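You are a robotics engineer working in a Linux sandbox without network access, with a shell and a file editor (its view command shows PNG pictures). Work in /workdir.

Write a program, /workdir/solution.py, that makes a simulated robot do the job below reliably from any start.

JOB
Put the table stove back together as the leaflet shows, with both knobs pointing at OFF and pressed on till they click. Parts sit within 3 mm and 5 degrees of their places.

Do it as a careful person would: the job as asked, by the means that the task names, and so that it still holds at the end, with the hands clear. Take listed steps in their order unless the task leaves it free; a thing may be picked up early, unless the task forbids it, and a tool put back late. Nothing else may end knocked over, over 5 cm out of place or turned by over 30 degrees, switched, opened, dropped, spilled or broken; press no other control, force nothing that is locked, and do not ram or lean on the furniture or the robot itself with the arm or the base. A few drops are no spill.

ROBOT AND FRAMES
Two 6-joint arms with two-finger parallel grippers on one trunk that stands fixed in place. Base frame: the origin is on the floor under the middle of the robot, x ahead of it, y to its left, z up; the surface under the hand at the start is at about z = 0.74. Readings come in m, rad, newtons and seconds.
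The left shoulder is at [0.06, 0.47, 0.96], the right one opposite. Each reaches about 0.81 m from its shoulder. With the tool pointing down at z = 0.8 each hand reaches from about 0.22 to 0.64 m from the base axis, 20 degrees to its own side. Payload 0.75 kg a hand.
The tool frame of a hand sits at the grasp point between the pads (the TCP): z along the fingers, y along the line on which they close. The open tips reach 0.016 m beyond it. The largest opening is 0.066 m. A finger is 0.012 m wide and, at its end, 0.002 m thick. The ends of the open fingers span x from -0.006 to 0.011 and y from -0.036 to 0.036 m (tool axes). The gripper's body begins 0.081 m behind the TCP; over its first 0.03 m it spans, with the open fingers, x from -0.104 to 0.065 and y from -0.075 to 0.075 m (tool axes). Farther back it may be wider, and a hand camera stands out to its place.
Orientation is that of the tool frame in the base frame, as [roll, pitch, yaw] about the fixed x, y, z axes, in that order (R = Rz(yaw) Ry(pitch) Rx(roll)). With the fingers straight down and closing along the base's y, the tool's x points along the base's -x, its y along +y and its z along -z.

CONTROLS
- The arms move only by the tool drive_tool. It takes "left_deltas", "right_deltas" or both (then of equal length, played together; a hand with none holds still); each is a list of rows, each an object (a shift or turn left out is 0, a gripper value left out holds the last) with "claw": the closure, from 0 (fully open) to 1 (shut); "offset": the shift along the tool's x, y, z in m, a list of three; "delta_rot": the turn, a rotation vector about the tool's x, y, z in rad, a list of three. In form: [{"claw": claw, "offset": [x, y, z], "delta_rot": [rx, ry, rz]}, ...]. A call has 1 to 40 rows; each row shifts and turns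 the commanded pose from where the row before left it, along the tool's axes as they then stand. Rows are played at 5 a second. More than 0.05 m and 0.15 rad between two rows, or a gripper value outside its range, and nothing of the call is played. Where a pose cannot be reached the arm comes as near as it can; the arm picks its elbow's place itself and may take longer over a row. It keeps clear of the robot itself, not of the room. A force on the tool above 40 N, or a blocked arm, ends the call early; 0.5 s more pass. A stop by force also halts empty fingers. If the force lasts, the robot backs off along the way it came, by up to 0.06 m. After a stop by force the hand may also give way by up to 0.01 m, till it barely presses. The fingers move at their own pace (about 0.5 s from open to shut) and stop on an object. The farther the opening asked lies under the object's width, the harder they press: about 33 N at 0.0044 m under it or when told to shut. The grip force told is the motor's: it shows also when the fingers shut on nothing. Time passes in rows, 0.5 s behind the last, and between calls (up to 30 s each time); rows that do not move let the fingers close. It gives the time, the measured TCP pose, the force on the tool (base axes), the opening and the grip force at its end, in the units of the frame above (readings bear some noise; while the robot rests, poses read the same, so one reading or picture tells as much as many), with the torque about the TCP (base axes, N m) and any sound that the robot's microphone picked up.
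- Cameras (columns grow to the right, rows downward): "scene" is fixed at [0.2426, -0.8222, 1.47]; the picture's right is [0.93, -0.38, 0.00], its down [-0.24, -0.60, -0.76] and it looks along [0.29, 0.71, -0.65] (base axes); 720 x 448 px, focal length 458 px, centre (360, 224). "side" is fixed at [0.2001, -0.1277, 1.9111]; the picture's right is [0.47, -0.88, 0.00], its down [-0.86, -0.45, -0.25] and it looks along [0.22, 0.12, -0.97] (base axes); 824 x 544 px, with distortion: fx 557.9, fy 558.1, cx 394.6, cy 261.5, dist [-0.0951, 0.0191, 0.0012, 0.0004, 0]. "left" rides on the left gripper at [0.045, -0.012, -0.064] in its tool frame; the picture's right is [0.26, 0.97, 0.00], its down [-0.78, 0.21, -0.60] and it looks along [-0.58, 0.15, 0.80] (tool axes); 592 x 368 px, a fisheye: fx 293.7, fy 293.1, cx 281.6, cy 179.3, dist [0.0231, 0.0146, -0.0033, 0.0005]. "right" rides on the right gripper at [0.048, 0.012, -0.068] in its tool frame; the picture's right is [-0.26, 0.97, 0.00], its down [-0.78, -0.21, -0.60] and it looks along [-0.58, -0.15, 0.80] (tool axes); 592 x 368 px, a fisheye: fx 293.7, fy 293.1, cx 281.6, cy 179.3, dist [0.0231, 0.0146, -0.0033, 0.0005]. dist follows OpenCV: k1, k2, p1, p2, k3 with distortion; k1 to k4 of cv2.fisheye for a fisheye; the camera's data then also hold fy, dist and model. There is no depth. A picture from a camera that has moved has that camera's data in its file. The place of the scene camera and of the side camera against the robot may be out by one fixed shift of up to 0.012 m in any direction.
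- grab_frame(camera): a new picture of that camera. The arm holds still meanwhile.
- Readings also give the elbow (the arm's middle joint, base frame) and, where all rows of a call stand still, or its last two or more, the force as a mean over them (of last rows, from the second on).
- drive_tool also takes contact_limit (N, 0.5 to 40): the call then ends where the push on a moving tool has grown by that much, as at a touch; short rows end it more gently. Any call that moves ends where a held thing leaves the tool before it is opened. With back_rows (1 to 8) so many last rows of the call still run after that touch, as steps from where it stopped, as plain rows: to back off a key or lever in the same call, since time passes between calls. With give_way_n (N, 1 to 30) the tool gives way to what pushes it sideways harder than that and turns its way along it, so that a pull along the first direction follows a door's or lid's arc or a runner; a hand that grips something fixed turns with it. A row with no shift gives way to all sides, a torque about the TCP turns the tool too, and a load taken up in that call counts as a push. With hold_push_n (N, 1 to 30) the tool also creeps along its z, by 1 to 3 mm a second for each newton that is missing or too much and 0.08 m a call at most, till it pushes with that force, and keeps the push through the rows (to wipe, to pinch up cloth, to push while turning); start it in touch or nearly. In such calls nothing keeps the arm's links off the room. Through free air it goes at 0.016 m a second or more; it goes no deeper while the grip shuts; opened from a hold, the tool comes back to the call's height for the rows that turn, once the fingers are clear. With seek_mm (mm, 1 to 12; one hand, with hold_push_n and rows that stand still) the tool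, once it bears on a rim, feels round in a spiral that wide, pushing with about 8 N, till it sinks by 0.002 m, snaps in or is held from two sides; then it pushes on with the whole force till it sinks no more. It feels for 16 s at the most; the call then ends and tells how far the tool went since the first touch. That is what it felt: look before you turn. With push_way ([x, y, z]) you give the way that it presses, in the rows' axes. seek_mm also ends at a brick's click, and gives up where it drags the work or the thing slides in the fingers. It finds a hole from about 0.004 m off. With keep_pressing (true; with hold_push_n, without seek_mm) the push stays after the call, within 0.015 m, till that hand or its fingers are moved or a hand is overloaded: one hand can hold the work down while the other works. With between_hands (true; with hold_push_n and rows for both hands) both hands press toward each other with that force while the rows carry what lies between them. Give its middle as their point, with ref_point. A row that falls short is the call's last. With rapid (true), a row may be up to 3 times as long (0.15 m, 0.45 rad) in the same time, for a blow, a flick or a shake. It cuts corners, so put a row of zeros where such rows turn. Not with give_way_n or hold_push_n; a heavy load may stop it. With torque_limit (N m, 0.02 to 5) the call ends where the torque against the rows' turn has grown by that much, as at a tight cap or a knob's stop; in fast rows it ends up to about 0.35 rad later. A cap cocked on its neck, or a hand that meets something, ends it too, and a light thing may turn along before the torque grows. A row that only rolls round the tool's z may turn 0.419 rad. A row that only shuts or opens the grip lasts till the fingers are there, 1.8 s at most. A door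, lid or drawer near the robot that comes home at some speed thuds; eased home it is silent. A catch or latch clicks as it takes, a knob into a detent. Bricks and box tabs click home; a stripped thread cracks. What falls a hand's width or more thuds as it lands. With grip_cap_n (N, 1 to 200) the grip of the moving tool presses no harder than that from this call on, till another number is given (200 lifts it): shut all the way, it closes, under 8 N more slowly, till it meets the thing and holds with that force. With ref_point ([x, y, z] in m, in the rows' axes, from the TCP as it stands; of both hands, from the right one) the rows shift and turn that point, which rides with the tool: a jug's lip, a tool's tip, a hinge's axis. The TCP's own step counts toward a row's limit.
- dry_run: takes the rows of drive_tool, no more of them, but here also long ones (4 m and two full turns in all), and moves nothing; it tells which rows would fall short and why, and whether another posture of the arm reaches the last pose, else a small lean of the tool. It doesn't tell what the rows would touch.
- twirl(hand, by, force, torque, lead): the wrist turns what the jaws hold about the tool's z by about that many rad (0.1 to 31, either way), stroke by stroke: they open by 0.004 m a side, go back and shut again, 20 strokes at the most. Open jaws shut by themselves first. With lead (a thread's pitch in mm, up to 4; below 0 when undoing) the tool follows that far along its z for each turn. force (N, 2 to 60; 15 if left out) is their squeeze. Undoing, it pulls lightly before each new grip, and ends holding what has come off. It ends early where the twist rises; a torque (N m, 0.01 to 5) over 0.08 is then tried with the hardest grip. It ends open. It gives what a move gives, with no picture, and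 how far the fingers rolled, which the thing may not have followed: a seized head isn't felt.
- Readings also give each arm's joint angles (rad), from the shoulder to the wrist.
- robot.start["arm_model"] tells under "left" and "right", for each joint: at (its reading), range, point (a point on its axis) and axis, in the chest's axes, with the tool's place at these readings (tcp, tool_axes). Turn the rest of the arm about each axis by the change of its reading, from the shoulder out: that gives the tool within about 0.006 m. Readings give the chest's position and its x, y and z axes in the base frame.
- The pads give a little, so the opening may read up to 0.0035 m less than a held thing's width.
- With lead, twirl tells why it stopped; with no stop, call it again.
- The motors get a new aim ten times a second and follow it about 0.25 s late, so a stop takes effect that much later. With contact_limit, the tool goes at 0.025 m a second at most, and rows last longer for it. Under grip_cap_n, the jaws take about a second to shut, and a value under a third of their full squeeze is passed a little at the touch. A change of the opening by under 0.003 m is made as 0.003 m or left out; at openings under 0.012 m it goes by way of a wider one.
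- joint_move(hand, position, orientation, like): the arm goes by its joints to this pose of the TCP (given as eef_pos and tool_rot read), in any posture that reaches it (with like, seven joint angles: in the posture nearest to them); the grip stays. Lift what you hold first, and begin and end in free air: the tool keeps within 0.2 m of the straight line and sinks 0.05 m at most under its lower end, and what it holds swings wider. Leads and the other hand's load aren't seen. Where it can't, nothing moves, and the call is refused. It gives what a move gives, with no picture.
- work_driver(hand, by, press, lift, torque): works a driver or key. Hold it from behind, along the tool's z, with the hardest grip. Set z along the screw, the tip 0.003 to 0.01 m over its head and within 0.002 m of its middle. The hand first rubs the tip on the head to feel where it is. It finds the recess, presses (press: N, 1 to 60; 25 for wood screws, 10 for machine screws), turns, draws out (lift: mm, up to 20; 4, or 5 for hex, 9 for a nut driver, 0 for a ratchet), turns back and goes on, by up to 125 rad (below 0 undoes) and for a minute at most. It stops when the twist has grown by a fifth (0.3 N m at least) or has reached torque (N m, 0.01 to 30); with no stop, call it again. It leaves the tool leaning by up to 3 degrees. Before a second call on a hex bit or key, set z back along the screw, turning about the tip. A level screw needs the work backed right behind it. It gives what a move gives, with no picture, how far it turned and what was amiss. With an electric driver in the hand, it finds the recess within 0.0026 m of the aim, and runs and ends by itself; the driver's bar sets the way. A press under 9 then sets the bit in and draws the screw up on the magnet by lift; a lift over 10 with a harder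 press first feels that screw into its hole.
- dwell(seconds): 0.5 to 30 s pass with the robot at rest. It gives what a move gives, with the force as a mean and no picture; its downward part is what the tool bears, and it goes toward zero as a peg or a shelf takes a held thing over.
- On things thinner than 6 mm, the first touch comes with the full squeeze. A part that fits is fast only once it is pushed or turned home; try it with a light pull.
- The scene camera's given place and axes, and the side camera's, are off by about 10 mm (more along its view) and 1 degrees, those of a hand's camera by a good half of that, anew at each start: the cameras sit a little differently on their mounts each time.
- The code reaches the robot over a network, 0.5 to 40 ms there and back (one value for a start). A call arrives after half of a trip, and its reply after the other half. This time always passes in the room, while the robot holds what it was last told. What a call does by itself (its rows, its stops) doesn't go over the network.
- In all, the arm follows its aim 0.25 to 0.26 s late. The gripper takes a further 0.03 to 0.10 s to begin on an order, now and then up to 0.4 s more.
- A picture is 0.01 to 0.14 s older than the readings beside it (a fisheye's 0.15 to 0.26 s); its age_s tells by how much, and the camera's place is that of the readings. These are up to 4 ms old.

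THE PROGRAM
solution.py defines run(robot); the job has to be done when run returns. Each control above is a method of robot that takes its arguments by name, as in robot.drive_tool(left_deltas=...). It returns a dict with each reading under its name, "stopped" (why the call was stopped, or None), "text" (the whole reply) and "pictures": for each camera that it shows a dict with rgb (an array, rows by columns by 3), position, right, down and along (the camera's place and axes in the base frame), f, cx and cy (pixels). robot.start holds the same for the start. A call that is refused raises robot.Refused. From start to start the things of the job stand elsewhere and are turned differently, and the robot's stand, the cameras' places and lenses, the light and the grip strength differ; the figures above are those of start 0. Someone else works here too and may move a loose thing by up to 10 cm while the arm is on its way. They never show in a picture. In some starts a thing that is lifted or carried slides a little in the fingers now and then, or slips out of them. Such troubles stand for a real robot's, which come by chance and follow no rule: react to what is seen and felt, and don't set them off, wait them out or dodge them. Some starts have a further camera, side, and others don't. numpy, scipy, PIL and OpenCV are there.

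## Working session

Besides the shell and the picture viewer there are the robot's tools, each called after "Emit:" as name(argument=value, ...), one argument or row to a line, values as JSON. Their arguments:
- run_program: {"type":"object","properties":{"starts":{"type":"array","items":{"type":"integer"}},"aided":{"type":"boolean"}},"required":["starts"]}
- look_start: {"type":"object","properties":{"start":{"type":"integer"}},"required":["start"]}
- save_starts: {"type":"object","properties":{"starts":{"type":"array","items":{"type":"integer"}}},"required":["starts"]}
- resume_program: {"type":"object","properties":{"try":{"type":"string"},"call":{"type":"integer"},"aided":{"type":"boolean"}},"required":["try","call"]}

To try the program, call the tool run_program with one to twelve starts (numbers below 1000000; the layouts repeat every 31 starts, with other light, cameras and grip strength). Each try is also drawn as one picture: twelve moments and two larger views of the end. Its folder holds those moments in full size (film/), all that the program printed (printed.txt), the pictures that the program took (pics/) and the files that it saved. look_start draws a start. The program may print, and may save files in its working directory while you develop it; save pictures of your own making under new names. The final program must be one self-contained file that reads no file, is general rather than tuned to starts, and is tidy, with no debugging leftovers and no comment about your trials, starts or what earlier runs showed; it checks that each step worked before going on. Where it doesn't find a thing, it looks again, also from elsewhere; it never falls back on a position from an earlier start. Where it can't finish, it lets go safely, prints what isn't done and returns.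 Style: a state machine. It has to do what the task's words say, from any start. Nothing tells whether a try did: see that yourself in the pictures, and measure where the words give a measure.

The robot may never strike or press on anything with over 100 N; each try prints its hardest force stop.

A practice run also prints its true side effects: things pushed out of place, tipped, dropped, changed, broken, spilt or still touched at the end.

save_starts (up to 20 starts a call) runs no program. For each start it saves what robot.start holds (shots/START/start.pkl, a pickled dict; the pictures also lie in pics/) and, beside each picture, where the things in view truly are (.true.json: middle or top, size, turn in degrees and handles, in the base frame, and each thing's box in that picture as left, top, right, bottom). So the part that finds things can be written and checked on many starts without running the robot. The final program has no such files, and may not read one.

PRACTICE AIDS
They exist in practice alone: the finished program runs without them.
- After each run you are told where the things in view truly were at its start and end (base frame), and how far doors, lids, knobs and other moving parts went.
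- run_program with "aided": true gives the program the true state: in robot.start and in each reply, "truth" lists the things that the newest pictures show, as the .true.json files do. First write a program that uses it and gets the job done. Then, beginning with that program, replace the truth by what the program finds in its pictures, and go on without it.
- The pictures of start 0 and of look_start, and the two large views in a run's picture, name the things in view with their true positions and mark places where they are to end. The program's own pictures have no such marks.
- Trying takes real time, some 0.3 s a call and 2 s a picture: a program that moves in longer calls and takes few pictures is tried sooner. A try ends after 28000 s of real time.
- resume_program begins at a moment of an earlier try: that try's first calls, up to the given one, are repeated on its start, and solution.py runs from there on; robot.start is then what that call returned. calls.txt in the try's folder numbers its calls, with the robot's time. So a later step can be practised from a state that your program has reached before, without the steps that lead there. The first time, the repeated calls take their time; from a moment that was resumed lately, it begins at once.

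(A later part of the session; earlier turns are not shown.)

```bash
cd /workdir/dev; cat p8_job.py
```

```text
# ---------------------------------------------------------------------------
# The job, as a state machine: each state is a method that returns the next
# ---------------------------------------------------------------------------

# Looks: the aim in the stove's frame (mm) on the left side, heading and lean (degrees), distance (mm)
CALIBRATION_LOOKS = [(-60, 60, -20, 0, 300), (-45, 80, -60, 20, 240), (-35, 80, 5, 30, 220), (-20, 110, -95, 25, 320),
                     (-110, 60, -10, 15, 340)]
SURVEY_LOOKS = [(-195, 50, -30, 5, 250), (-200, 170, 10, 0, 250), (-200, 290, -10, 0, 270), (-140, 420, 0, 0, 320),
                (70, 420, 0, 10, 310)]
STOVE_LOOKS = [(10, 120, -30, 15, 230), (-80, 45, -30, 15, 210)]
SLACK = np.array([0.9, 0.9, 1.5, 25, 25, 30]) * 0.001
NO_LOAD = np.zeros((0, 3))
MOST_TRIES = 8


class Hindered(Exception):
    """A move could not be made."""


class Job:
    def __init__(self, robot):
        self.robot, self.room = robot, Room()
        self.arms = [Arm(robot, name) for name in SHOULDERS]
        self.part = self.plan = self.arm = None
        self.held = self.taken_at = self.target = None
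        self.troubles = self.inspections = 0

    def run(self):
        state = self.calibrate
        while state:
            note(state.__name__, self.part)  #dbg
            try:
                state = state()
            except (Hindered, self.robot.Refused) as trouble:
                print(f'{self.part or "looking"}: {trouble}')
                note('  TROUBLE', trouble)  #dbg
                self.troubles += 1
                if state == self.finish or self.troubles > 40:
                    return
                state = self.let_down if state == self.put_back else self.recover

    # -- Moving and looking

    def travel(self, arm, target):
        """Takes a hand to the target through free air, with the other hand at its home."""
        other = self.arms[1 - self.arms.index(arm)]
        if target is not arm.home and norm(other.tool[:3, 3] - other.home[:3, 3]) > 0.03:
            self.travel(other, other.home)
        holding = arm is self.arm and self.held is not None
        route = self.room.route(arm, target, apply(inverse(self.held), self.part.kind.hull) if holding else NO_LOAD)
        if route is None:
            raise Hindered('no clear way')
        for joints in route:
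            if abs(joints - arm.joints).max() > 0.04 and not arm.sweep(joints):
                raise Hindered(arm.reply['stopped'])
        self.glide(arm, target)

    @staticmethod
    def glide(arm, target, pace=0.012):
        if not arm.glide(target, pace):
            raise Hindered(arm.reply['stopped'] or 'out of reach')

    def look_at(self, arm, aim, heading, lean, distance):
        """A view of a point, or None where the arm cannot get one."""
        tool = self.room.gaze(arm, aim, heading, lean, distance)
        if tool is None:
            return None
        self.travel(arm, tool)
        return arm.look()

    def look_round(self, arm, looks, height):
        side = 1 if arm.name == 'left' else -1
        for x, y, heading, lean, distance in looks:
            aim = apply(self.room.stove, [x * MM, side * y * MM, height - STOVE_Z])
            view = self.look_at(arm, aim, side * heading * DEG, lean * DEG, distance * MM)
            if view:
                yield view

    def stove_shape(self):
        return stove_shape([part.side for part in self.room.parts if part.kind is BOWL and part.seated])

    def offset_in(self, view, near):
        """By how much the view shows the stove, near a point, away from where it is known to be."""
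        stove, covers = self.room.stove, view.covers
        view.covers = covers + [(part.kind.shape, part.place) for part in self.room.parts if part.seated and part.kind is not BOWL]
        found = fit([view], self.stove_shape(), stove, 0.0013, 0.004)
        view.covers = covers
        offset = apply(found.place @ inverse(stove), near) - near
        note(f'  stove q{found.quality:.2f}/{found.met}', offset * 1000); keep(view, None, found.place, 'stove')  #dbg
        return offset if found.quality > 0.55 else np.zeros(3)

    def adopt(self, fits, wanted):
        """Gives the best of the fits (kind, fit) to those of the wanted parts that have no place yet."""
        for kind, found in sorted(fits, key=lambda pair: -pair[1].score):
            part = next((part for part in wanted if part.kind is kind and part.place is None), None)
            if part is None or found.score < 0.53 + 0.06 * sum(norm(found.place[:3, 3] - spot) < 0.02 for spot in part.mistakes):
                continue
            rivals = [other for other in self.room.parts if overlap(kind, found.place, other)]
            if all(not other.seated and other not in wanted and other.score < found.score + 0.03 for other in rivals):
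                for other in rivals:
                    other.place = None
                part.place, part.score = found.place, found.score
                note_fit(self, part, found, 'adopt')  #dbg
        for left, right in zip(self.room.parts[::2], self.room.parts[1::2]):
            if left.kind is right.kind and not left.seated and not right.seated:
                aside = [0 if part.place is None else apply(inverse(self.room.stove), part.place[:3, 3])[1] for part in (left, right)]
                if aside[0] < aside[1]:
                    left.place, right.place, left.score, right.score = right.place, left.place, right.score, left.score

    def holds(self):
        low, high = self.part.kind.widths
        return low < self.arm.opening < high

    def look_at_load(self):
        """Measures how the part sits in the fingers, and gives the view."""
        kind, view, tool = self.part.kind, self.arm.look(), self.arm.tool
        if not self.holds():
            raise Hindered('it slipped out')
        expected, found, best = tool @ inverse(self.held), None, -math.inf
        for slide, droop, swung in itertools.product((0, 3, 6, 10), (0, -5, 5) if kind is BOWL else (0,), (0, -8, 8, -18, 18)):
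            turned = tool @ pose(PAD, rot_x(droop * DEG) @ rot_y(swung * DEG)) @ pose(-PAD) @ inverse(self.held)
            trial = fit([view], kind.shape, shifted(turned, -slide * MM * UP), (0.001, 0.001, 0.002), 0.035, (7, 5, 3, 2))
            step = difference(expected @ pose(kind.middle), trial.place @ pose(kind.middle))
            worth = trial.score - 10 * norm(step[:3]) - 0.25 * norm(step[3:5])
            if worth > best:
                found, best = trial, worth
        note(f'  load w {self.arm.opening*1000:.1f} q{found.quality:.2f}/{found.met}', difference(inverse(self.held) @ pose(kind.middle), inverse(tool) @ found.place @ pose(kind.middle))[:5] * 1000, true_of(self, view, kind, found.place)); keep(view, kind, found.place, 'load')  #dbg
        if found.quality > 0.5:
            self.held = inverse(found.place) @ tool
        view.covers = [(kind.shape, tool @ inverse(self.held))]
        return view

    def lift_height(self):
        return 0.095 if self.part.kind is BOWL else 0.035

    # -- States

    def calibrate(self):
        """Finds the stove, and from pictures of it how far arms and cameras are from their readings."""
        shape, seen = stove_shape(), []

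        def sight(arm, view, reach, turn):
            found = search_stove(view, shape, self.room.stove, reach, turn)
            note('  stove', arm.name, f'{found.quality:.2f}/{found.met}', quiet=True)  #dbg
            if found.quality > 0.6 and found.met > 60:
                seen.append((arm, view.joints, inverse(view.camera) @ found.place, found.information))
                self.room.stove = calibrate(self.arms, seen, found.place if len(seen) == 1 else self.room.stove)

        views = {arm: [arm.view_of(self.robot.start)] for arm in self.arms}
        for arm in self.arms:
            arm.find_mount(views[arm])
            sight(arm, views[arm][0], 0.2, 15 * DEG)
        for arm in self.arms:
            for k, look in enumerate(CALIBRATION_LOOKS):
                arm.grip(0.033 if k in (0, 2) else FULL_OPENING)
                for view in self.look_round(arm, [look], STOVE_Z if seen else STOVE_Z + 0.08):
                    views[arm].append(view)
                    arm.find_mount(views[arm]) if k in (0, 4) else None
                    sight(arm, view, *((0.05, 7 * DEG) if seen else (0.2, 15 * DEG)))
        if min(sum(sighting[0] is arm for sighting in seen) for arm in self.arms) < 2:
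            print('the stove was not found')
            return self.finish
        self.room.stove_known = True
        return self.survey

    def survey(self):
        """Finds the loose parts."""
        views = [view for arm in reversed(self.arms) for view in self.look_round(arm, SURVEY_LOOKS, BOARD_Z)]
        stove, parts = self.room.stove, self.room.parts
        kinds = list({part.kind: None for part in parts})
        self.adopt([(kind, found) for kind in kinds for found in sightings(views, kind, stove, stove[:3, 3], 0.6)], parts)
        return self.choose

    def choose(self):
        """Takes up the first step of the leaflet that is not done."""
        self.part = next((part for part in self.room.parts if not part.seated), None)
        if self.part is None:
            return self.inspect if self.inspections < 3 else self.finish
        if self.part.tries >= MOST_TRIES:
            return self.finish
        self.part.tries += 1
        return self.find if self.part.place is None else self.approach

    def find(self):
        """Looks for the part: first where it was last seen, then all over the table."""
        part, stove = self.part, self.room.stove
        own = next(arm for arm in self.arms if arm.name == part.side)

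        def looks():
            if part.last_seen is not None:
                arm = min(self.arms, key=lambda arm: norm(part.last_seen - SHOULDERS[arm.name]) - (0.1 if arm is own else 0))
                arm.grip(FULL_OPENING)
                x, y, _ = part.last_seen - SHOULDERS[arm.name]
                for turn in (-35, 35):
                    yield self.look_at(arm, ground(stove, part.last_seen), math.atan2(y, x) + turn * DEG, 10 * DEG, 0.25)
            for arm in sorted(self.arms, key=lambda arm: arm is not own):
                arm.grip(FULL_OPENING)
                yield from self.look_round(arm, SURVEY_LOOKS, BOARD_Z)
                yield from self.look_round(arm, STOVE_LOOKS, STOVE_Z)

        views = []
        for view in filter(None, looks()):
            views.append(view)
            if len(views) >= 2:
                fits = sightings(views[-2:], part.kind, stove, stove[:3, 3], 0.6)
                fits.append(best_fit(views[-2:], part.kind.shape, [part.seat(stove)], 0.006, 0.002, (-0.002, 0.002)))
                self.adopt([(part.kind, found) for found in fits], [part])
                if part.place is not None:
                    part.seated = part.sits(stove) and (part.clicked or part.kind is not KNOB)
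                    return self.choose if part.seated else self.approach
        return self.choose

    def approach(self):
        """Brings a hand before the part and looks at it from there, till plan and picture agree."""
        part, near = self.part, None
        for _ in range(4):
            part.last_seen = apply(part.place, part.kind.middle)
            self.plan = plan = self.room.plan(self.arms, part, near)
            if plan is None:
                note('  NO PLAN')  #dbg
                break
            arm, tool = plan.arm, plan.start @ plan.take
            note(f'  plan {arm.name} cost {plan.cost:.2f} lean {math.acos(-tool[2,2])/DEG:.0f}>{math.acos(-(plan.goal@plan.give)[2,2])/DEG:.0f} final {plan.final}')  #dbg
            if near is not None and arm is self.arm and (abs(difference(near, tool)) < [0.02] * 3 + [0.3] * 3).all():
                return self.take
            self.arm, near = arm, tool
            arm.grip(part.kind.opening)
            before = tool @ pose([0, 0, -0.035])
            self.travel(arm, shifted(before, max(apply(part.place, part.kind.hull)[:, 2].max() + 0.038 - before[2, 3], 0.012) * UP))
            found = closer_fit([arm.look()], part.kind, self.room.stove, part.place)
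            note_fit(self, part, found, 'pre')  #dbg
            if found.score < 0.45:
                part.mistakes.append(part.place[:3, 3])
                break
            part.place = found.place
        part.place = None
        return self.choose

    def take(self):
        """Closes the fingers on the part and lifts it."""
        part, plan, arm = self.part, self.plan, self.arm
        tool = plan.start @ plan.take
        self.glide(arm, tool @ BACK)
        arm.settle(tool @ BACK, PAD, 1.4 * SLACK, 4)
        self.glide(arm, tool, 0.005)
        if norm(arm.miss(tool, PAD, arm.joints)[:3]) > 0.008:
            raise Hindered('the fingers met something')
        arm.settle(tool, PAD, 1.3 * SLACK, 5)
        miss = arm.miss(tool, PAD, arm.joints)[:3] * 1000  #dbg
        arm.grip(0)
        note(f'  closed {arm.opening*1000:.1f} {arm.squeeze:.0f}', miss)  #dbg
        if not self.holds():
            raise Hindered('the grip missed')
        step = difference(plan.take @ pose(PAD), inverse(plan.start) @ arm.tool @ pose(PAD))
        self.held = plan.hold if part.kind is BOWL else nudged(plan.hold @ pose(PAD), step * [1, 0, 1, 0, 1, 0]) @ pose(-PAD)
        self.taken_at, arm.sounds = arm.tool, ''
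        if part.kind is KNOB and part.sits(self.room.stove):
            return self.press
        part.place, part.clicked = None, False
        self.glide(arm, shifted(arm.tool, 0.012 * UP), 0.003)
        self.glide(arm, shifted(arm.tool, self.lift_height() * UP), 0.008)
        self.look_at_load()
        return self.carry

    def carry(self):
        """Carries the part to above its goal, and measures part and goal in one picture."""
        kind, plan, arm = self.part.kind, self.plan, self.arm
        tool = plan.goal @ (plan.give if kind is BOWL else self.held)
        lowest = apply(tool @ inverse(self.held), kind.hull)[:, 2].min()
        self.travel(arm, shifted(tool, (plan.mouth + 0.018 - lowest) * UP))
        self.target = shifted(plan.goal, self.offset_in(self.look_at_load(), plan.goal[:3, 3]))
        return self.lay_bowl if kind is BOWL else self.set_down

    def lay_bowl(self):
        """Lands the far edge of the hanging bowl behind the well, and lowers the near edge."""
        arm = self.arm
        tool = self.target @ self.plan.give
        hanging, pads = tool @ inverse(self.held), apply(tool, PAD)
        level = pose(pads, swing(hanging[:3, 2], UP)) @ pose(-pads) @ hanging
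        onward = unit((level[:3, 3] - pads) * [1, 1, 0])
        far, goal = BOWL.radius * onward - BOWL.seat * UP, self.target[:3, 3] - 0.002 * onward
        landing = shifted(tool, goal + far - apply(hanging @ inverse(level), level[:3, 3] + far))
        ending = shifted(tool, goal - level[:3, 3] + 0.014 * UP)
        self.glide(arm, shifted(landing, 0.008 * UP), 0.008)
        arm.settle(shifted(landing, 0.008 * UP), PAD, 2 * SLACK, 3)
        self.glide(arm, landing, 0.004)
        self.glide(arm, ending, 0.005)
        arm.settle(ending, PAD, 2 * SLACK, 2)
        note('  end miss', arm.miss(ending, PAD, arm.joints)[:3] * 1000, f'w {arm.opening*1000:.1f}', 'far', self.room.stove[:3, :3].T @ onward)  #dbg
        self.part.place, self.held = self.target, None
        arm.grip(0.03)
        self.glide(arm, shifted(arm.tool, 0.003 * UP - 0.012 * onward), 0.003)
        return self.withdraw

    def set_down(self):
        """Lowers the part to its goal; where it stands on a rim, feels for the hole."""
        kind, plan, arm = self.part.kind, self.plan, self.arm
        tool, foot = self.target @ self.held, inverse(self.held)[:3, 3]
        over = shifted(tool, (plan.mouth + 0.003 - plan.goal[2, 3]) * UP)
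        self.glide(arm, over, 0.005)
        arm.settle(over, foot, SLACK)
        o = f'  down {arm.miss(over, foot, arm.joints)[:3]*1000}'  #dbg

        def height():
            return -arm.miss(tool, foot, arm.joints)[2]

        stalls = 0
        while height() > 0.0025 and stalls < 2:
            before = height()
            self.glide(arm, shifted(tool, max(before - 0.005, 0.0005) * UP), 0.002)
            stalls = stalls + 1 if before - height() < 0.001 else 0
            m = arm.miss(tool, foot, arm.joints) * -1000; o += f' ({m[0]:.1f},{m[1]:.1f},{m[2]:.1f})F{arm.force[2]:.0f}'  #dbg
        note(o)  #dbg
        if height() > 0.0045 and plan.final and kind is not SUPPORT:
            arm.seek(8)
            note('  sought', arm.miss(tool, foot, arm.joints)[:3] * -1000, arm.force)  #dbg
        if not self.holds():
            raise Hindered('it slipped out')
        if height() > 0.0045:
            self.glide(arm, shifted(arm.tool, 0.015 * UP), 0.004)
            self.part.tries += 1
            return self.carry if self.part.tries % 4 else self.put_back
        if kind is KNOB and plan.final:
            return self.press
        arm.settle(shifted(tool, (max(height(), 0) + 0.0005) * UP), foot, SLACK * [1, 1, 1.3, 1, 1, 1], 6)
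        note('  rest', arm.miss(tool, foot, arm.joints)[:3] * -1000)  #dbg
        return self.let_go

    def press(self):
        """Presses the knob on till it clicks."""
        arm, strain = self.arm, 0
        while not ('snap' in arm.sounds or 'click' in arm.sounds) and strain < 0.045 and arm.force[2] < 31:
            before = arm.tool
            self.glide(arm, shifted(before, -0.004 * UP), 0.003)
            strain += max(0.004 - (before[2, 3] - arm.tool[2, 3]), 0.001)
        self.part.clicked = 'snap' in arm.sounds or 'click' in arm.sounds
        note('  press', arm.force, f'{strain * 1000:.0f}', self.part.clicked)  #dbg
        self.glide(arm, shifted(arm.tool, strain * UP), 0.004)
        return self.let_go

    def let_go(self):
        self.part.place, self.held = self.arm.tool @ inverse(self.held), None
        self.arm.grip(self.part.kind.opening)
        return self.withdraw

    def withdraw(self):
        """Draws the hand back, and sees whether the part sits in its place."""
        part, stove, arm = self.part, self.room.stove, self.arm
        part.last_seen = part.place[:3, 3]
        self.glide(arm, shifted(arm.tool @ pose([0, 0, -0.012]), 0.008 * UP), 0.004)
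        self.glide(arm, shifted(arm.tool @ pose([0, 0, -0.025]), 0.012 * UP), 0.008)
        arm.grip(FULL_OPENING)
        view = arm.look()
        guesses = [part.place, pose(part.seat(stove)[:3, 3], self.plan.goal[:3, :3])][:1 + self.plan.final]
        found = best_fit([view], part.kind.shape, guesses, 0.006, 0.0015, (-0.002, 0.002), 0.003, 0.05)
        view.covers = [(part.kind.shape, found.place)] * (part.kind is not BOWL)
        part.seated = part.kind is BOWL
        found.place = shifted(found.place, -self.offset_in(view, part.last_seen))
        note_after(self, view, found)  #dbg
        part.place, part.score = found.place if found.score > 0.42 else None, found.score
        strict = part.kind is SUPPORT and part.tries < 3
        part.seated = part.sits(stove, 0.0023 if strict else 0.0045) and (part.clicked or part.kind is not KNOB)
        return self.choose

    def recover(self):
        """After a hindered move or a lost grip: frees the hand, and has the part looked for anew."""
        if self.held is not None and self.holds():
            return self.put_back
        if self.held is not None:
            self.part.last_seen, self.held = apply(self.arm.tool, PAD), None
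        for arm in self.arms:
            if arm.tool[2, 3] < 0.9:
                arm.grip(max(arm.opening, self.part.kind.opening if self.part else 0))
                arm.glide(shifted(arm.tool @ pose([0, 0, -0.02]), 0.03 * UP), 0.008)
        if self.part is None:
            return self.survey if self.room.stove_known else self.calibrate
        self.part.place = None
        return self.choose

    def put_back(self):
        """Takes the part back to where it came from."""
        self.glide(self.arm, shifted(self.arm.tool, 0.02 * UP), 0.005)
        self.travel(self.arm, shifted(self.taken_at, self.lift_height() * UP))
        return self.let_down

    def let_down(self):
        """Lowers the part till it is borne, and opens the fingers."""
        arm = self.arm
        for _ in range(60):
            before = arm.tool
            if not arm.glide(shifted(before, -0.006 * UP), 0.004) or arm.force[2] > 9 or before[2, 3] < TABLE_Z + 0.02:
                break
        self.part.last_seen, self.held = apply(arm.tool, PAD), None
        return self.recover

    def inspect(self):
        """Looks the stove over, and has whatever is no longer in its place done again."""
        self.inspections += 1
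        for arm in self.arms:
            arm.grip(FULL_OPENING)
            views = list(self.look_round(arm, STOVE_LOOKS, STOVE_Z))
            for part in self.room.parts[4:]:
                shown = seeing(views, part.kind, part.place) if part.side == arm.name else []
                if shown:
                    found = best_fit(shown, part.kind.shape, [part.place], 0.004, 0.002, shift=0.003, turn=0.04)
                    note_fit(self, part, found, 'inspect')  #dbg
                    part.place = found.place if found.score > 0.4 else None
                    if not part.sits(self.room.stove, 0.006):
                        part.seated, part.place = False, None
        return self.finish if all(part.seated for part in self.room.parts) else self.choose

    def finish(self):
        """Takes the hands away and tells what is not done."""
        for part in self.room.parts:
            if not part.seated:
                print(f'not done: the {part} is not in its place')
        for arm in self.arms:
            self.travel(arm, arm.home)


def run(robot):
    Job(robot).run()
```

```bash
cd /workdir/dev; cat p1_geom.py p2_shape.py p3_view.py
```

```text
import itertools
import math

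import cv2
import numpy as np
from scipy.spatial.transform import Rotation

# ---------------------------------------------------------------------------
# Poses: 4 x 4 matrices, lengths in metres, angles in radians
# ---------------------------------------------------------------------------

UP = np.array([0.0, 0.0, 1.0])
DEG = math.pi / 180
MM = 0.001


def rot(vector):
    return cv2.Rodrigues(np.asarray(vector, float))[0]


def rotvec(matrix):
    return Rotation.from_matrix(matrix).as_rotvec()


def rot_x(angle):
    c, s = math.cos(angle), math.sin(angle)
    return np.array([[1.0, 0, 0], [0, c, -s], [0, s, c]])


def rot_y(angle):
    c, s = math.cos(angle), math.sin(angle)
    return np.array([[c, 0, s], [0, 1.0, 0], [-s, 0, c]])


def rot_z(angle):
    c, s = math.cos(angle), math.sin(angle)
    return np.array([[c, -s, 0], [s, c, 0], [0, 0, 1.0]])


def pose(position=(0, 0, 0), axes=None):
    result = np.eye(4)
    result[:3, 3] = position
    if axes is not None:
        result[:3, :3] = axes
    return result


def inverse(frame):
    return pose(-frame[:3, :3].T @ frame[:3, 3], frame[:3, :3].T)


def apply(frame, points):
    return np.asarray(points, float) @ frame[:3, :3].T + frame[:3, 3]


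def nudged(frame, step):
    """The frame shifted by step[:3] and turned by step[3:], both in its own axes."""
    return frame @ pose(step[:3], rot(step[3:]))


def difference(frame, other):
    """The step that nudges the frame onto the other."""
    between = inverse(frame) @ other
    return np.concatenate([between[:3, 3], rotvec(between[:3, :3])])


def shifted(frame, shift):
    return pose(frame[:3, 3] + shift, frame[:3, :3])


def blend(start, end, share):
    turn = rotvec(start[:3, :3].T @ end[:3, :3])
    return pose(start[:3, 3] + share * (end[:3, 3] - start[:3, 3]), start[:3, :3] @ rot(share * turn))


def norm(vector):
    return float(np.linalg.norm(vector))


def unit(vector):
    return vector / (np.linalg.norm(vector, axis=-1, keepdims=True) + 1e-12)


def wrap(angle, period=2 * math.pi):
    return (angle + period / 2) % period - period / 2


def tilt_of(frame):
    return math.acos(max(-1.0, min(1.0, frame[2, 2])))


def swing(start, end):
    """The shortest turn that takes one direction to another."""
    axis = np.cross(start, end)
    if norm(axis) < 1e-9 and start @ end < 0:
        return rot(unit(np.cross(start, [0.6, 0.7, 0.3])) * math.pi)
    return rot(unit(axis) * math.atan2(norm(axis), start @ end))


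def levelled(frame):
    return pose(frame[:3, 3], swing(frame[:3, 2], UP) @ frame[:3, :3])


def yaw_of(frame):
    axes = levelled(frame)
    return math.atan2(axes[1, 0], axes[0, 0])


# ---------------------------------------------------------------------------
# Shapes: the edges by which each thing is known in a picture (sizes in mm)
# ---------------------------------------------------------------------------

NONE, ANY, DARK, LIGHT, BRASS = range(-1, 4)


def contrast(slopes, kinds):
    """How well changes of colour across edges, inward, suit their kinds. Brass is yellow, or else it glares."""
    brighter = slopes.mean(-1)
    brass = np.maximum(slopes @ np.float32([0.6, 0.4, -1]), 0.7 * brighter)
    return np.choose(kinds, [np.sqrt((slopes * slopes).mean(-1)), -brighter, brighter, brass])


class Shape:
    """Points on edges, each with the normals of its two faces and the contrast that it shows."""

    def __init__(self):
        self.table = np.zeros((0, 18))
        self.cylinders, self.screens = [], []
        self.colour, self.surface, self.normals = None, np.zeros((0, 3)), np.zeros((0, 3))

    def paint(self, colour, rings):
        """Rings (radius, z, rise of the normal) of points on the surface that show a colour."""
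        spokes = [(rot_z(k * math.pi / 4)[:, 0], *ring) for ring in rings for k in range(8)]
        self.colour = colour
        self.surface = np.array([radius * out + z * UP for out, radius, z, _ in spokes]) * MM
        self.normals = np.array([rise * UP if rise else out for out, _, _, rise in spokes])

    def painted(self, view, place):
        """The coloured points that face the camera."""
        eye = apply(inverse(place), view.camera[:3, 3])
        return self.surface[((unit(eye - self.surface) * self.normals).sum(1) > 0.3) & ~self.hides(self.surface, eye)]

    def add(self, points, tangents, face_a, face_b, outward, fillet, rim, crease):
        """rim is the contrast where one face is in view, crease where both are."""
        rows = np.zeros((len(points), 18))
        for k, value in enumerate((points * MM, tangents, face_a, face_b, outward)):
            rows[:, 3 * k:3 * k + 3] = value
        rows[:, 15:] = fillet * MM, rim, crease
        self.table = np.vstack([self.table, rows])

    def circle(self, radius, z, count, facing, rim, crease=NONE, wall=1, fillet=0.0, centre=(0, 0)):
        """The edge between a level face (facing up or down) and a wall that faces out (1) or in (-1)."""
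        angle = (np.arange(count) + 0.5) * 2 * math.pi / count
        radial = np.stack([np.cos(angle), np.sin(angle), 0 * angle], 1)
        points = np.array([*centre, z - facing * fillet]) + (radius - wall * fillet) * radial
        self.add(points, np.cross(UP, radial), facing * UP, wall * radial, wall * radial + facing * UP,
                 fillet, rim, crease)

    def cylinder(self, radius, low, high, count, rim, crease=NONE, fillet=0.0, centre=(0, 0), ends=(1, -1)):
        for facing in ends:
            self.circle(radius, high if facing > 0 else low, count, facing, rim, crease, 1, fillet, centre)
        self.cylinders.append((np.array(centre) * MM, radius * MM, low * MM, high * MM, rim))

    def line(self, start, end, count, face_a, face_b, rim, crease=NONE, fillet=0.0, outward=None):
        start, end, face_a, face_b = (np.array(v, float) for v in (start, end, face_a, face_b))
        share = (np.arange(count)[:, None] + 0.5) / count
        points = start + share * (end - start) - fillet * (face_a + face_b)
        self.add(points, unit(end - start), face_a, face_b, face_a + face_b if outward is None else outward,
                 fillet, rim, crease)

    def mark(self, corners, z, counts, contrast):
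        """A flat mark on a level face; its corners run anticlockwise."""
        for k, count in enumerate(counts):
            start, end = np.array([*corners[k], z]), np.array([*corners[(k + 1) % len(corners)], z])
            self.line(start, end, count, UP, UP, NONE, contrast, outward=np.cross(end - start, UP))

    def plate(self, corners, counts, thickness, heading, contrast, fillet=0.0):
        """An upright plate; its corners (along the heading, up) run anticlockwise."""
        along, across = rot_z(heading)[:, 0], rot_z(heading)[:, 1]
        for k, count in enumerate(counts):
            start, end = (c[0] * along + c[1] * UP for c in (corners[k], corners[(k + 1) % len(corners)]))
            for side in (across, -across):
                half = side * thickness / 2
                self.line(start + half, end + half, count, side, unit(np.cross(across, end - start)), contrast,
                          fillet=fillet)

    def outline(self, view, place):
        """Points, tangents and contrasts of the edges that face the camera; the inside is on the left."""
        table, eye = self.table, apply(inverse(place), view.camera[:3, 3])
        sight = unit(table[:, :3] - eye)
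        shown = ((sight * table[:, 6:9]).sum(1) < 0).astype(int) + ((sight * table[:, 9:12]).sum(1) < 0)
        kinds = np.choose(shown, [NONE, table[:, 16], table[:, 17]]).astype(int)
        normal = unit(np.cross(sight, table[:, 3:6]))
        outward = np.where((shown == 2)[:, None] & (table[:, 15:16] == 0), table[:, 12:15] - table[:, 6:9] * (
            table[:, 12:15] * table[:, 6:9]).sum(1, keepdims=True), table[:, 12:15])
        sign = np.sign((normal * outward).sum(1, keepdims=True))
        bulge = np.where((shown == 1)[:, None], normal * sign, unit(table[:, 12:15]))
        points, tangents, kinds = [table[:, :3] + bulge * table[:, 15:16]], [table[:, 3:6] * sign], [kinds]
        for centre, radius, low, high, rim in self.cylinders:
            toward = eye[:2] - centre
            if norm(toward) > 1.3 * radius and high - low > 5 * MM:
                heights = np.linspace(low + 2 * MM, high - 2 * MM, max(2, round((high - low) / (3 * MM))))
                for side in (1, -1):
                    angle = math.atan2(toward[1], toward[0]) + side * math.acos(radius / norm(toward))
                    points.append(np.array([*centre, 0]) + radius * rot_z(angle)[:, 0] + heights[:, None] * UP)
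                    tangents.append(np.tile(side * UP, (len(heights), 1)))
                    kinds.append(np.full(len(heights), rim))
        points, tangents, kinds = np.concatenate(points), np.concatenate(tangents), np.concatenate(kinds)
        keep = (kinds != NONE) & ~self.hides(points, eye)
        return points[keep], tangents[keep], kinds[keep]

    def hides(self, points, eye, foreign=False):
        """Which points lie behind the shape's cylinders, or, if they are not its own, behind its screens."""
        margin = (1.5 if foreign else -0.8) * MM
        ray = eye - points
        rise = np.where(abs(ray[:, 2]) < 1e-9, 1e-9, ray[:, 2])
        hidden = np.zeros(len(points), bool)
        for centre, radius, low, high, *_ in self.cylinders + self.screens * foreign:
            enter, leave = np.sort([(low - margin - points[:, 2]) / rise, (high + margin - points[:, 2]) / rise], 0)
            enter, leave = np.maximum(enter, 0), np.minimum(leave, 1)
            offset, flat = points[:, :2] - centre, ray[:, :2]
            nearest = np.clip(-(offset * flat).sum(1) / ((flat * flat).sum(1) + 1e-12), enter, leave)
            hidden |= (enter < leave) & (np.linalg.norm(offset + nearest[:, None] * flat, axis=1) < radius + margin)
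        return hidden


# ---------------------------------------------------------------------------
# Pictures of the hand cameras, and the fitting of shapes to them
# ---------------------------------------------------------------------------

FINGER_SECTIONS = np.array([  # z, then the spans in x and, from the tip's inner face, in y
    (16, -0.3, 9.5, 0, 2.1), (-18, -12.7, 16.3, 3.4, 16.8), (-22, -14, 24, 3.8, 22), (-30, -17, 29, 4.6, 28),
    (-44, -22, 30, 6, 34), (-66, -30, 20, 8, 50)]) * MM


def finger_corners(opening, side, depths):
    """The four corners of a finger's section at each of the depths, in the tool frame."""
    spans = [np.interp(-depths, -FINGER_SECTIONS[:, 0], FINGER_SECTIONS[:, k]) for k in range(5)]
    return np.stack([np.stack([spans[x], side * (opening / 2 + spans[y]), spans[0]], 1)
                     for x in (1, 2) for y in (3, 4)], 1)


class Fingers:
    """The outline of the fingers, by which a camera's place on its hand is found."""

    @staticmethod
    def outline(view, _):
        points, tangents = [], []
        for side in (1, -1):
            near, far = (np.array([x, side * view.opening / 2, 0.016]) for x in (0.0095, -0.0003))
            outer = near + [0, side * 0.0021, 0]
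            back, inner = np.array([0.2, side * 0.432, -1]), np.array([-0.363, side * 0.1, -1])
            for start, end, count in ((outer + 0.024 * back, outer + 0.001 * back, 14),
                                      (0.88 * near + 0.12 * far, 0.12 * near + 0.88 * far, 6),
                                      (far + 0.002 * inner, far + 0.05 * inner, 16)):
                points.append(np.linspace(start, end, count))
                tangents.append(np.tile(side * unit(end - start), (count, 1)))
        points = np.concatenate(points)
        return points, np.concatenate(tangents), np.full(len(points), DARK)


class View:
    """One fisheye picture. camera is its pose in the room; clear marks the pixels that may be trusted."""

    def __init__(self, picture, opening):
        self.opening = opening
        self.image = cv2.GaussianBlur(picture['rgb'].astype(np.float32), (0, 0), 0.7)
        self.focal = np.array([picture['f'], picture['fy']])
        self.centre = np.array([picture['cx'], picture['cy']])
        self.lens = np.array(picture['dist'])
        left, _, right = np.linalg.svd(np.array([picture['right'], picture['down'], picture['along']]).T)
        self.camera = pose(picture['position'], left @ right)
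        rows, columns = np.mgrid[:self.image.shape[0], :self.image.shape[1]]
        self.field = np.hypot(columns - self.centre[0], rows - self.centre[1]) < 1.1 * self.focal[0]
        self.field[:3] = self.field[-30:] = self.field[:, :3] = self.field[:, -3:] = False
        self.clear = self.field
        self.covers = []
        self.slopes = {}
        red, green, blue = np.moveaxis(self.image, -1, 0)
        warmth, brightness = (red - blue) / (red + blue + 1), self.image.mean(-1)
        self.colours = {BRASS: np.maximum(1.4 * (warmth > 0.37), 0.85 * ((red > 230) & (green > 205))),
                        DARK: (warmth < 0.3) & (brightness < 0.62 * np.percentile(brightness[self.field], 80))}

    def pixels(self, points):
        """Where points in the camera's frame show."""
        radius = np.hypot(points[..., 0], points[..., 1]) + 1e-12
        angle = np.arctan2(radius, points[..., 2])
        square, k = angle * angle, self.lens
        scale = angle * (1 + square * (k[0] + square * (k[1] + square * (k[2] + square * k[3])))) / radius
        return points[..., :2] * scale[..., None] * self.focal + self.centre

    def project(self, points):
        return self.pixels(apply(inverse(self.camera), points))

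    def cells(self, pixels):
        rows, columns = self.clear.shape
        return (np.clip(np.rint(pixels[..., 1]), 0, rows - 1).astype(int),
                np.clip(np.rint(pixels[..., 0]), 0, columns - 1).astype(int))

    def sees(self, pixels):
        return self.clear[self.cells(pixels)]

    def mask_fingers(self, mount):
        mask = np.zeros(self.clear.shape, np.uint8)
        for side in (1, -1):
            corners = finger_corners(self.opening, side, np.arange(0.016, -0.0661, -0.002))
            corners = np.rint(self.pixels(apply(inverse(mount), corners))).astype(np.int32)
            for k in range(len(corners) - 1):
                cv2.fillConvexPoly(mask, cv2.convexHull(corners[k:k + 2].reshape(-1, 2)), 1)
        self.clear = self.field & (cv2.dilate(mask, np.ones((7, 7), np.uint8)) == 0)

    def covered(self, points):
        """Which points of the room lie behind one of the covers, the other things that are in view."""
        hidden = np.zeros(len(points), bool)
        for shape, place in self.covers:
            back = inverse(place)
            hidden |= shape.hides(apply(back, points), apply(back, self.camera[:3, 3]), foreign=True)
        return hidden

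    def pixels_and_normals(self, points, tangents):
        pixels = self.pixels(points)
        along = unit(self.pixels(points + 1e-4 * tangents) - pixels)
        return pixels, np.stack([-along[..., 1], along[..., 0]], -1)

    def edges(self, pixels, normals, kinds, reach):
        """Offsets and strengths of the three best edges of the wanted contrast along each normal."""
        steps = np.arange(-reach - 1.5, reach + 1.6, 0.5)
        lines = pixels[:, None] + steps[None, :, None] * normals[:, None]
        along = np.stack([normals[:, 1], -normals[:, 0]], -1)[:, None]
        profile = sum(cv2.remap(self.image, (lines + aside * along).astype(np.float32), None, cv2.INTER_LINEAR,
                                borderMode=cv2.BORDER_REPLICATE) for aside in (-1.2, 0, 1.2)) / 3
        response = contrast((profile[:, :-4] - profile[:, 4:]) / 2, kinds[:, None])
        before, here, after = response[:, :-2], response[:, 1:-1], response[:, 2:]
        peak = (here > before) & (here >= after) & (here > 1.2) & self.sees(lines[:, 3:-3])
        offsets = steps[3:-3] + 0.25 * (before - after) / np.minimum(before - 2 * here + after, -1e-6)
        strengths = np.where(peak, here, 0)
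        best = np.argsort(-strengths, 1)[:, :3]
        return np.take_along_axis(np.where(peak, offsets, 0), best, 1), np.take_along_axis(strengths, best, 1)

    def tint(self, shape, places):
        """At each of the places, which differ by shifts alone: how far the shape's surface shows its colour."""
        if shape.colour is None:
            return np.ones(len(places))
        points = shape.painted(self, places[0])
        cells = self.cells(self.project(points @ places[0, :3, :3].T + places[:, None, :3, 3]))
        clear = self.clear[cells]
        return np.minimum(((self.colours[shape.colour][cells] * clear).sum(1) + 0.3) / (0.87 * clear.sum(1) + 0.6), 1)

    def scan(self, outline, places, blur):
        """A quick score of an outline at each of many places in the room."""
        if blur not in self.slopes:
            soft = cv2.GaussianBlur(np.log(self.image + 25), (0, 0), blur) * (blur * 0.3)
            self.slopes[blur] = cv2.Sobel(soft, -1, 1, 0), cv2.Sobel(soft, -1, 0, 1)
        across, down = self.slopes[blur]
        points, tangents, kinds = outline
        scores = []
        for first in range(0, len(places), 1000):
            seen = inverse(self.camera) @ places[first:first + 1000]
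            axes = seen[:, :3, :3].transpose(0, 2, 1)
            pixels, normals = self.pixels_and_normals(points @ axes + seen[:, None, :3, 3], tangents @ axes)
            cells = self.cells(pixels)
            rightward, downward = across[cells], down[cells]
            inward = contrast(-rightward * normals[..., :1] - downward * normals[..., 1:], kinds)
            sideways = contrast(rightward * normals[..., 1:] - downward * normals[..., :1], ANY)
            scores.append(((inward - sideways) / (abs(inward) + sideways + 0.1) * self.clear[cells]).mean(1))
        return np.concatenate(scores)


class Fit:
    """A fitted place, the information behind it, and how many of the edges in view were met."""

    def __init__(self, place, information=None, met=0, shown=0, total=1):
        self.place, self.information, self.met = place, information, met
        self.quality, self.shown = met / max(shown, 1), shown / max(total, 1)
        self.score = met / (shown + 15)


def nearest_edges(offsets, strengths, shifts, scale):
    misses = offsets - shifts[:, None]
    weights = strengths / (strengths + 4) * np.sqrt(strengths / (strengths.max(1, keepdims=True) + 1e-6))
    weights = weights / (1 + (misses / scale) ** 2) ** 2
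    best = np.arange(len(shifts)), weights.argmax(1)
    return misses[best], weights[best]


def fit(views, shape, place, shift, turn, reaches=(8, 5, 3, 2), prior=None):
    """Moves a place until the shape's outline lies on edges in the views.

    shift and turn tell how far the truth may be from the prior, along and about the room's axes."""
    prior = place if prior is None else prior
    to_room = np.kron(np.eye(2), prior[:3, :3])
    stiffness = to_room.T @ np.diag(1 / np.concatenate([np.ones(3) * shift, np.ones(3) * turn]) ** 2) @ to_room
    for reach in reaches:
        found, total = [], 0
        for view in views:
            seen = inverse(view.camera) @ place
            points, tangents, kinds = shape.outline(view, place)
            pixels, normals = view.pixels_and_normals(apply(seen, points), tangents @ seen[:3, :3].T)
            use = view.sees(pixels) & ~view.covered(apply(place, points))
            total += len(use)
            if use.sum() >= 4:
                points, pixels, normals = points[use], pixels[use], normals[use]
                moved = view.pixels(apply(seen, points + 1e-5 * np.eye(3)[:, None]))
                gain = ((moved - pixels) * normals).sum(-1).T / 1e-5
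                found.append((np.hstack([gain, np.cross(points, gain)]), *view.edges(pixels, normals, kinds[use], reach)))
        if not found:
            return Fit(place)
        gains, offsets, strengths = (np.concatenate(column) for column in zip(*found))
        step, strain = np.zeros(6), difference(prior, place)
        for scale in (1, 0.7, 0.5, 0.4):
            misses, weights = nearest_edges(offsets, strengths, gains @ step, scale * reach)
            information = (gains.T * weights) @ gains
            step += np.linalg.solve(information + stiffness, (gains.T * weights) @ misses - stiffness @ (strain + step))
        place = nudged(place, step)
    return Fit(place, information, int(((abs(misses) < 1) & (weights > 0.1)).sum()), len(misses), total)


def grid(frame, xs, ys, zs=(0,), yaws=(0,)):
    """The frame, shifted along the room's axes and turned about the vertical in all of these ways."""
    shifts = np.stack(np.meshgrid(xs, ys, zs), -1).reshape(-1, 3)
    places = np.repeat([pose(frame[:3, 3], rot_z(yaw) @ frame[:3, :3]) for yaw in yaws], len(shifts), 0)
    places[:, :3, 3] += np.tile(shifts, (len(yaws), 1))
    return places


def span(reach, step):
    count = round(reach / step)
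    return np.arange(-count, count + 1) * step


def peaks(places, scores, count, apart):
    """The best places that lie apart from one another."""
    found, scores = [], scores.copy()
    while len(found) < count and scores.max() > 0:
        found.append(places[scores.argmax()])
        scores[np.linalg.norm(places[:, :3, 3] - found[-1][:3, 3], axis=1) < apart] = 0
    return found
```

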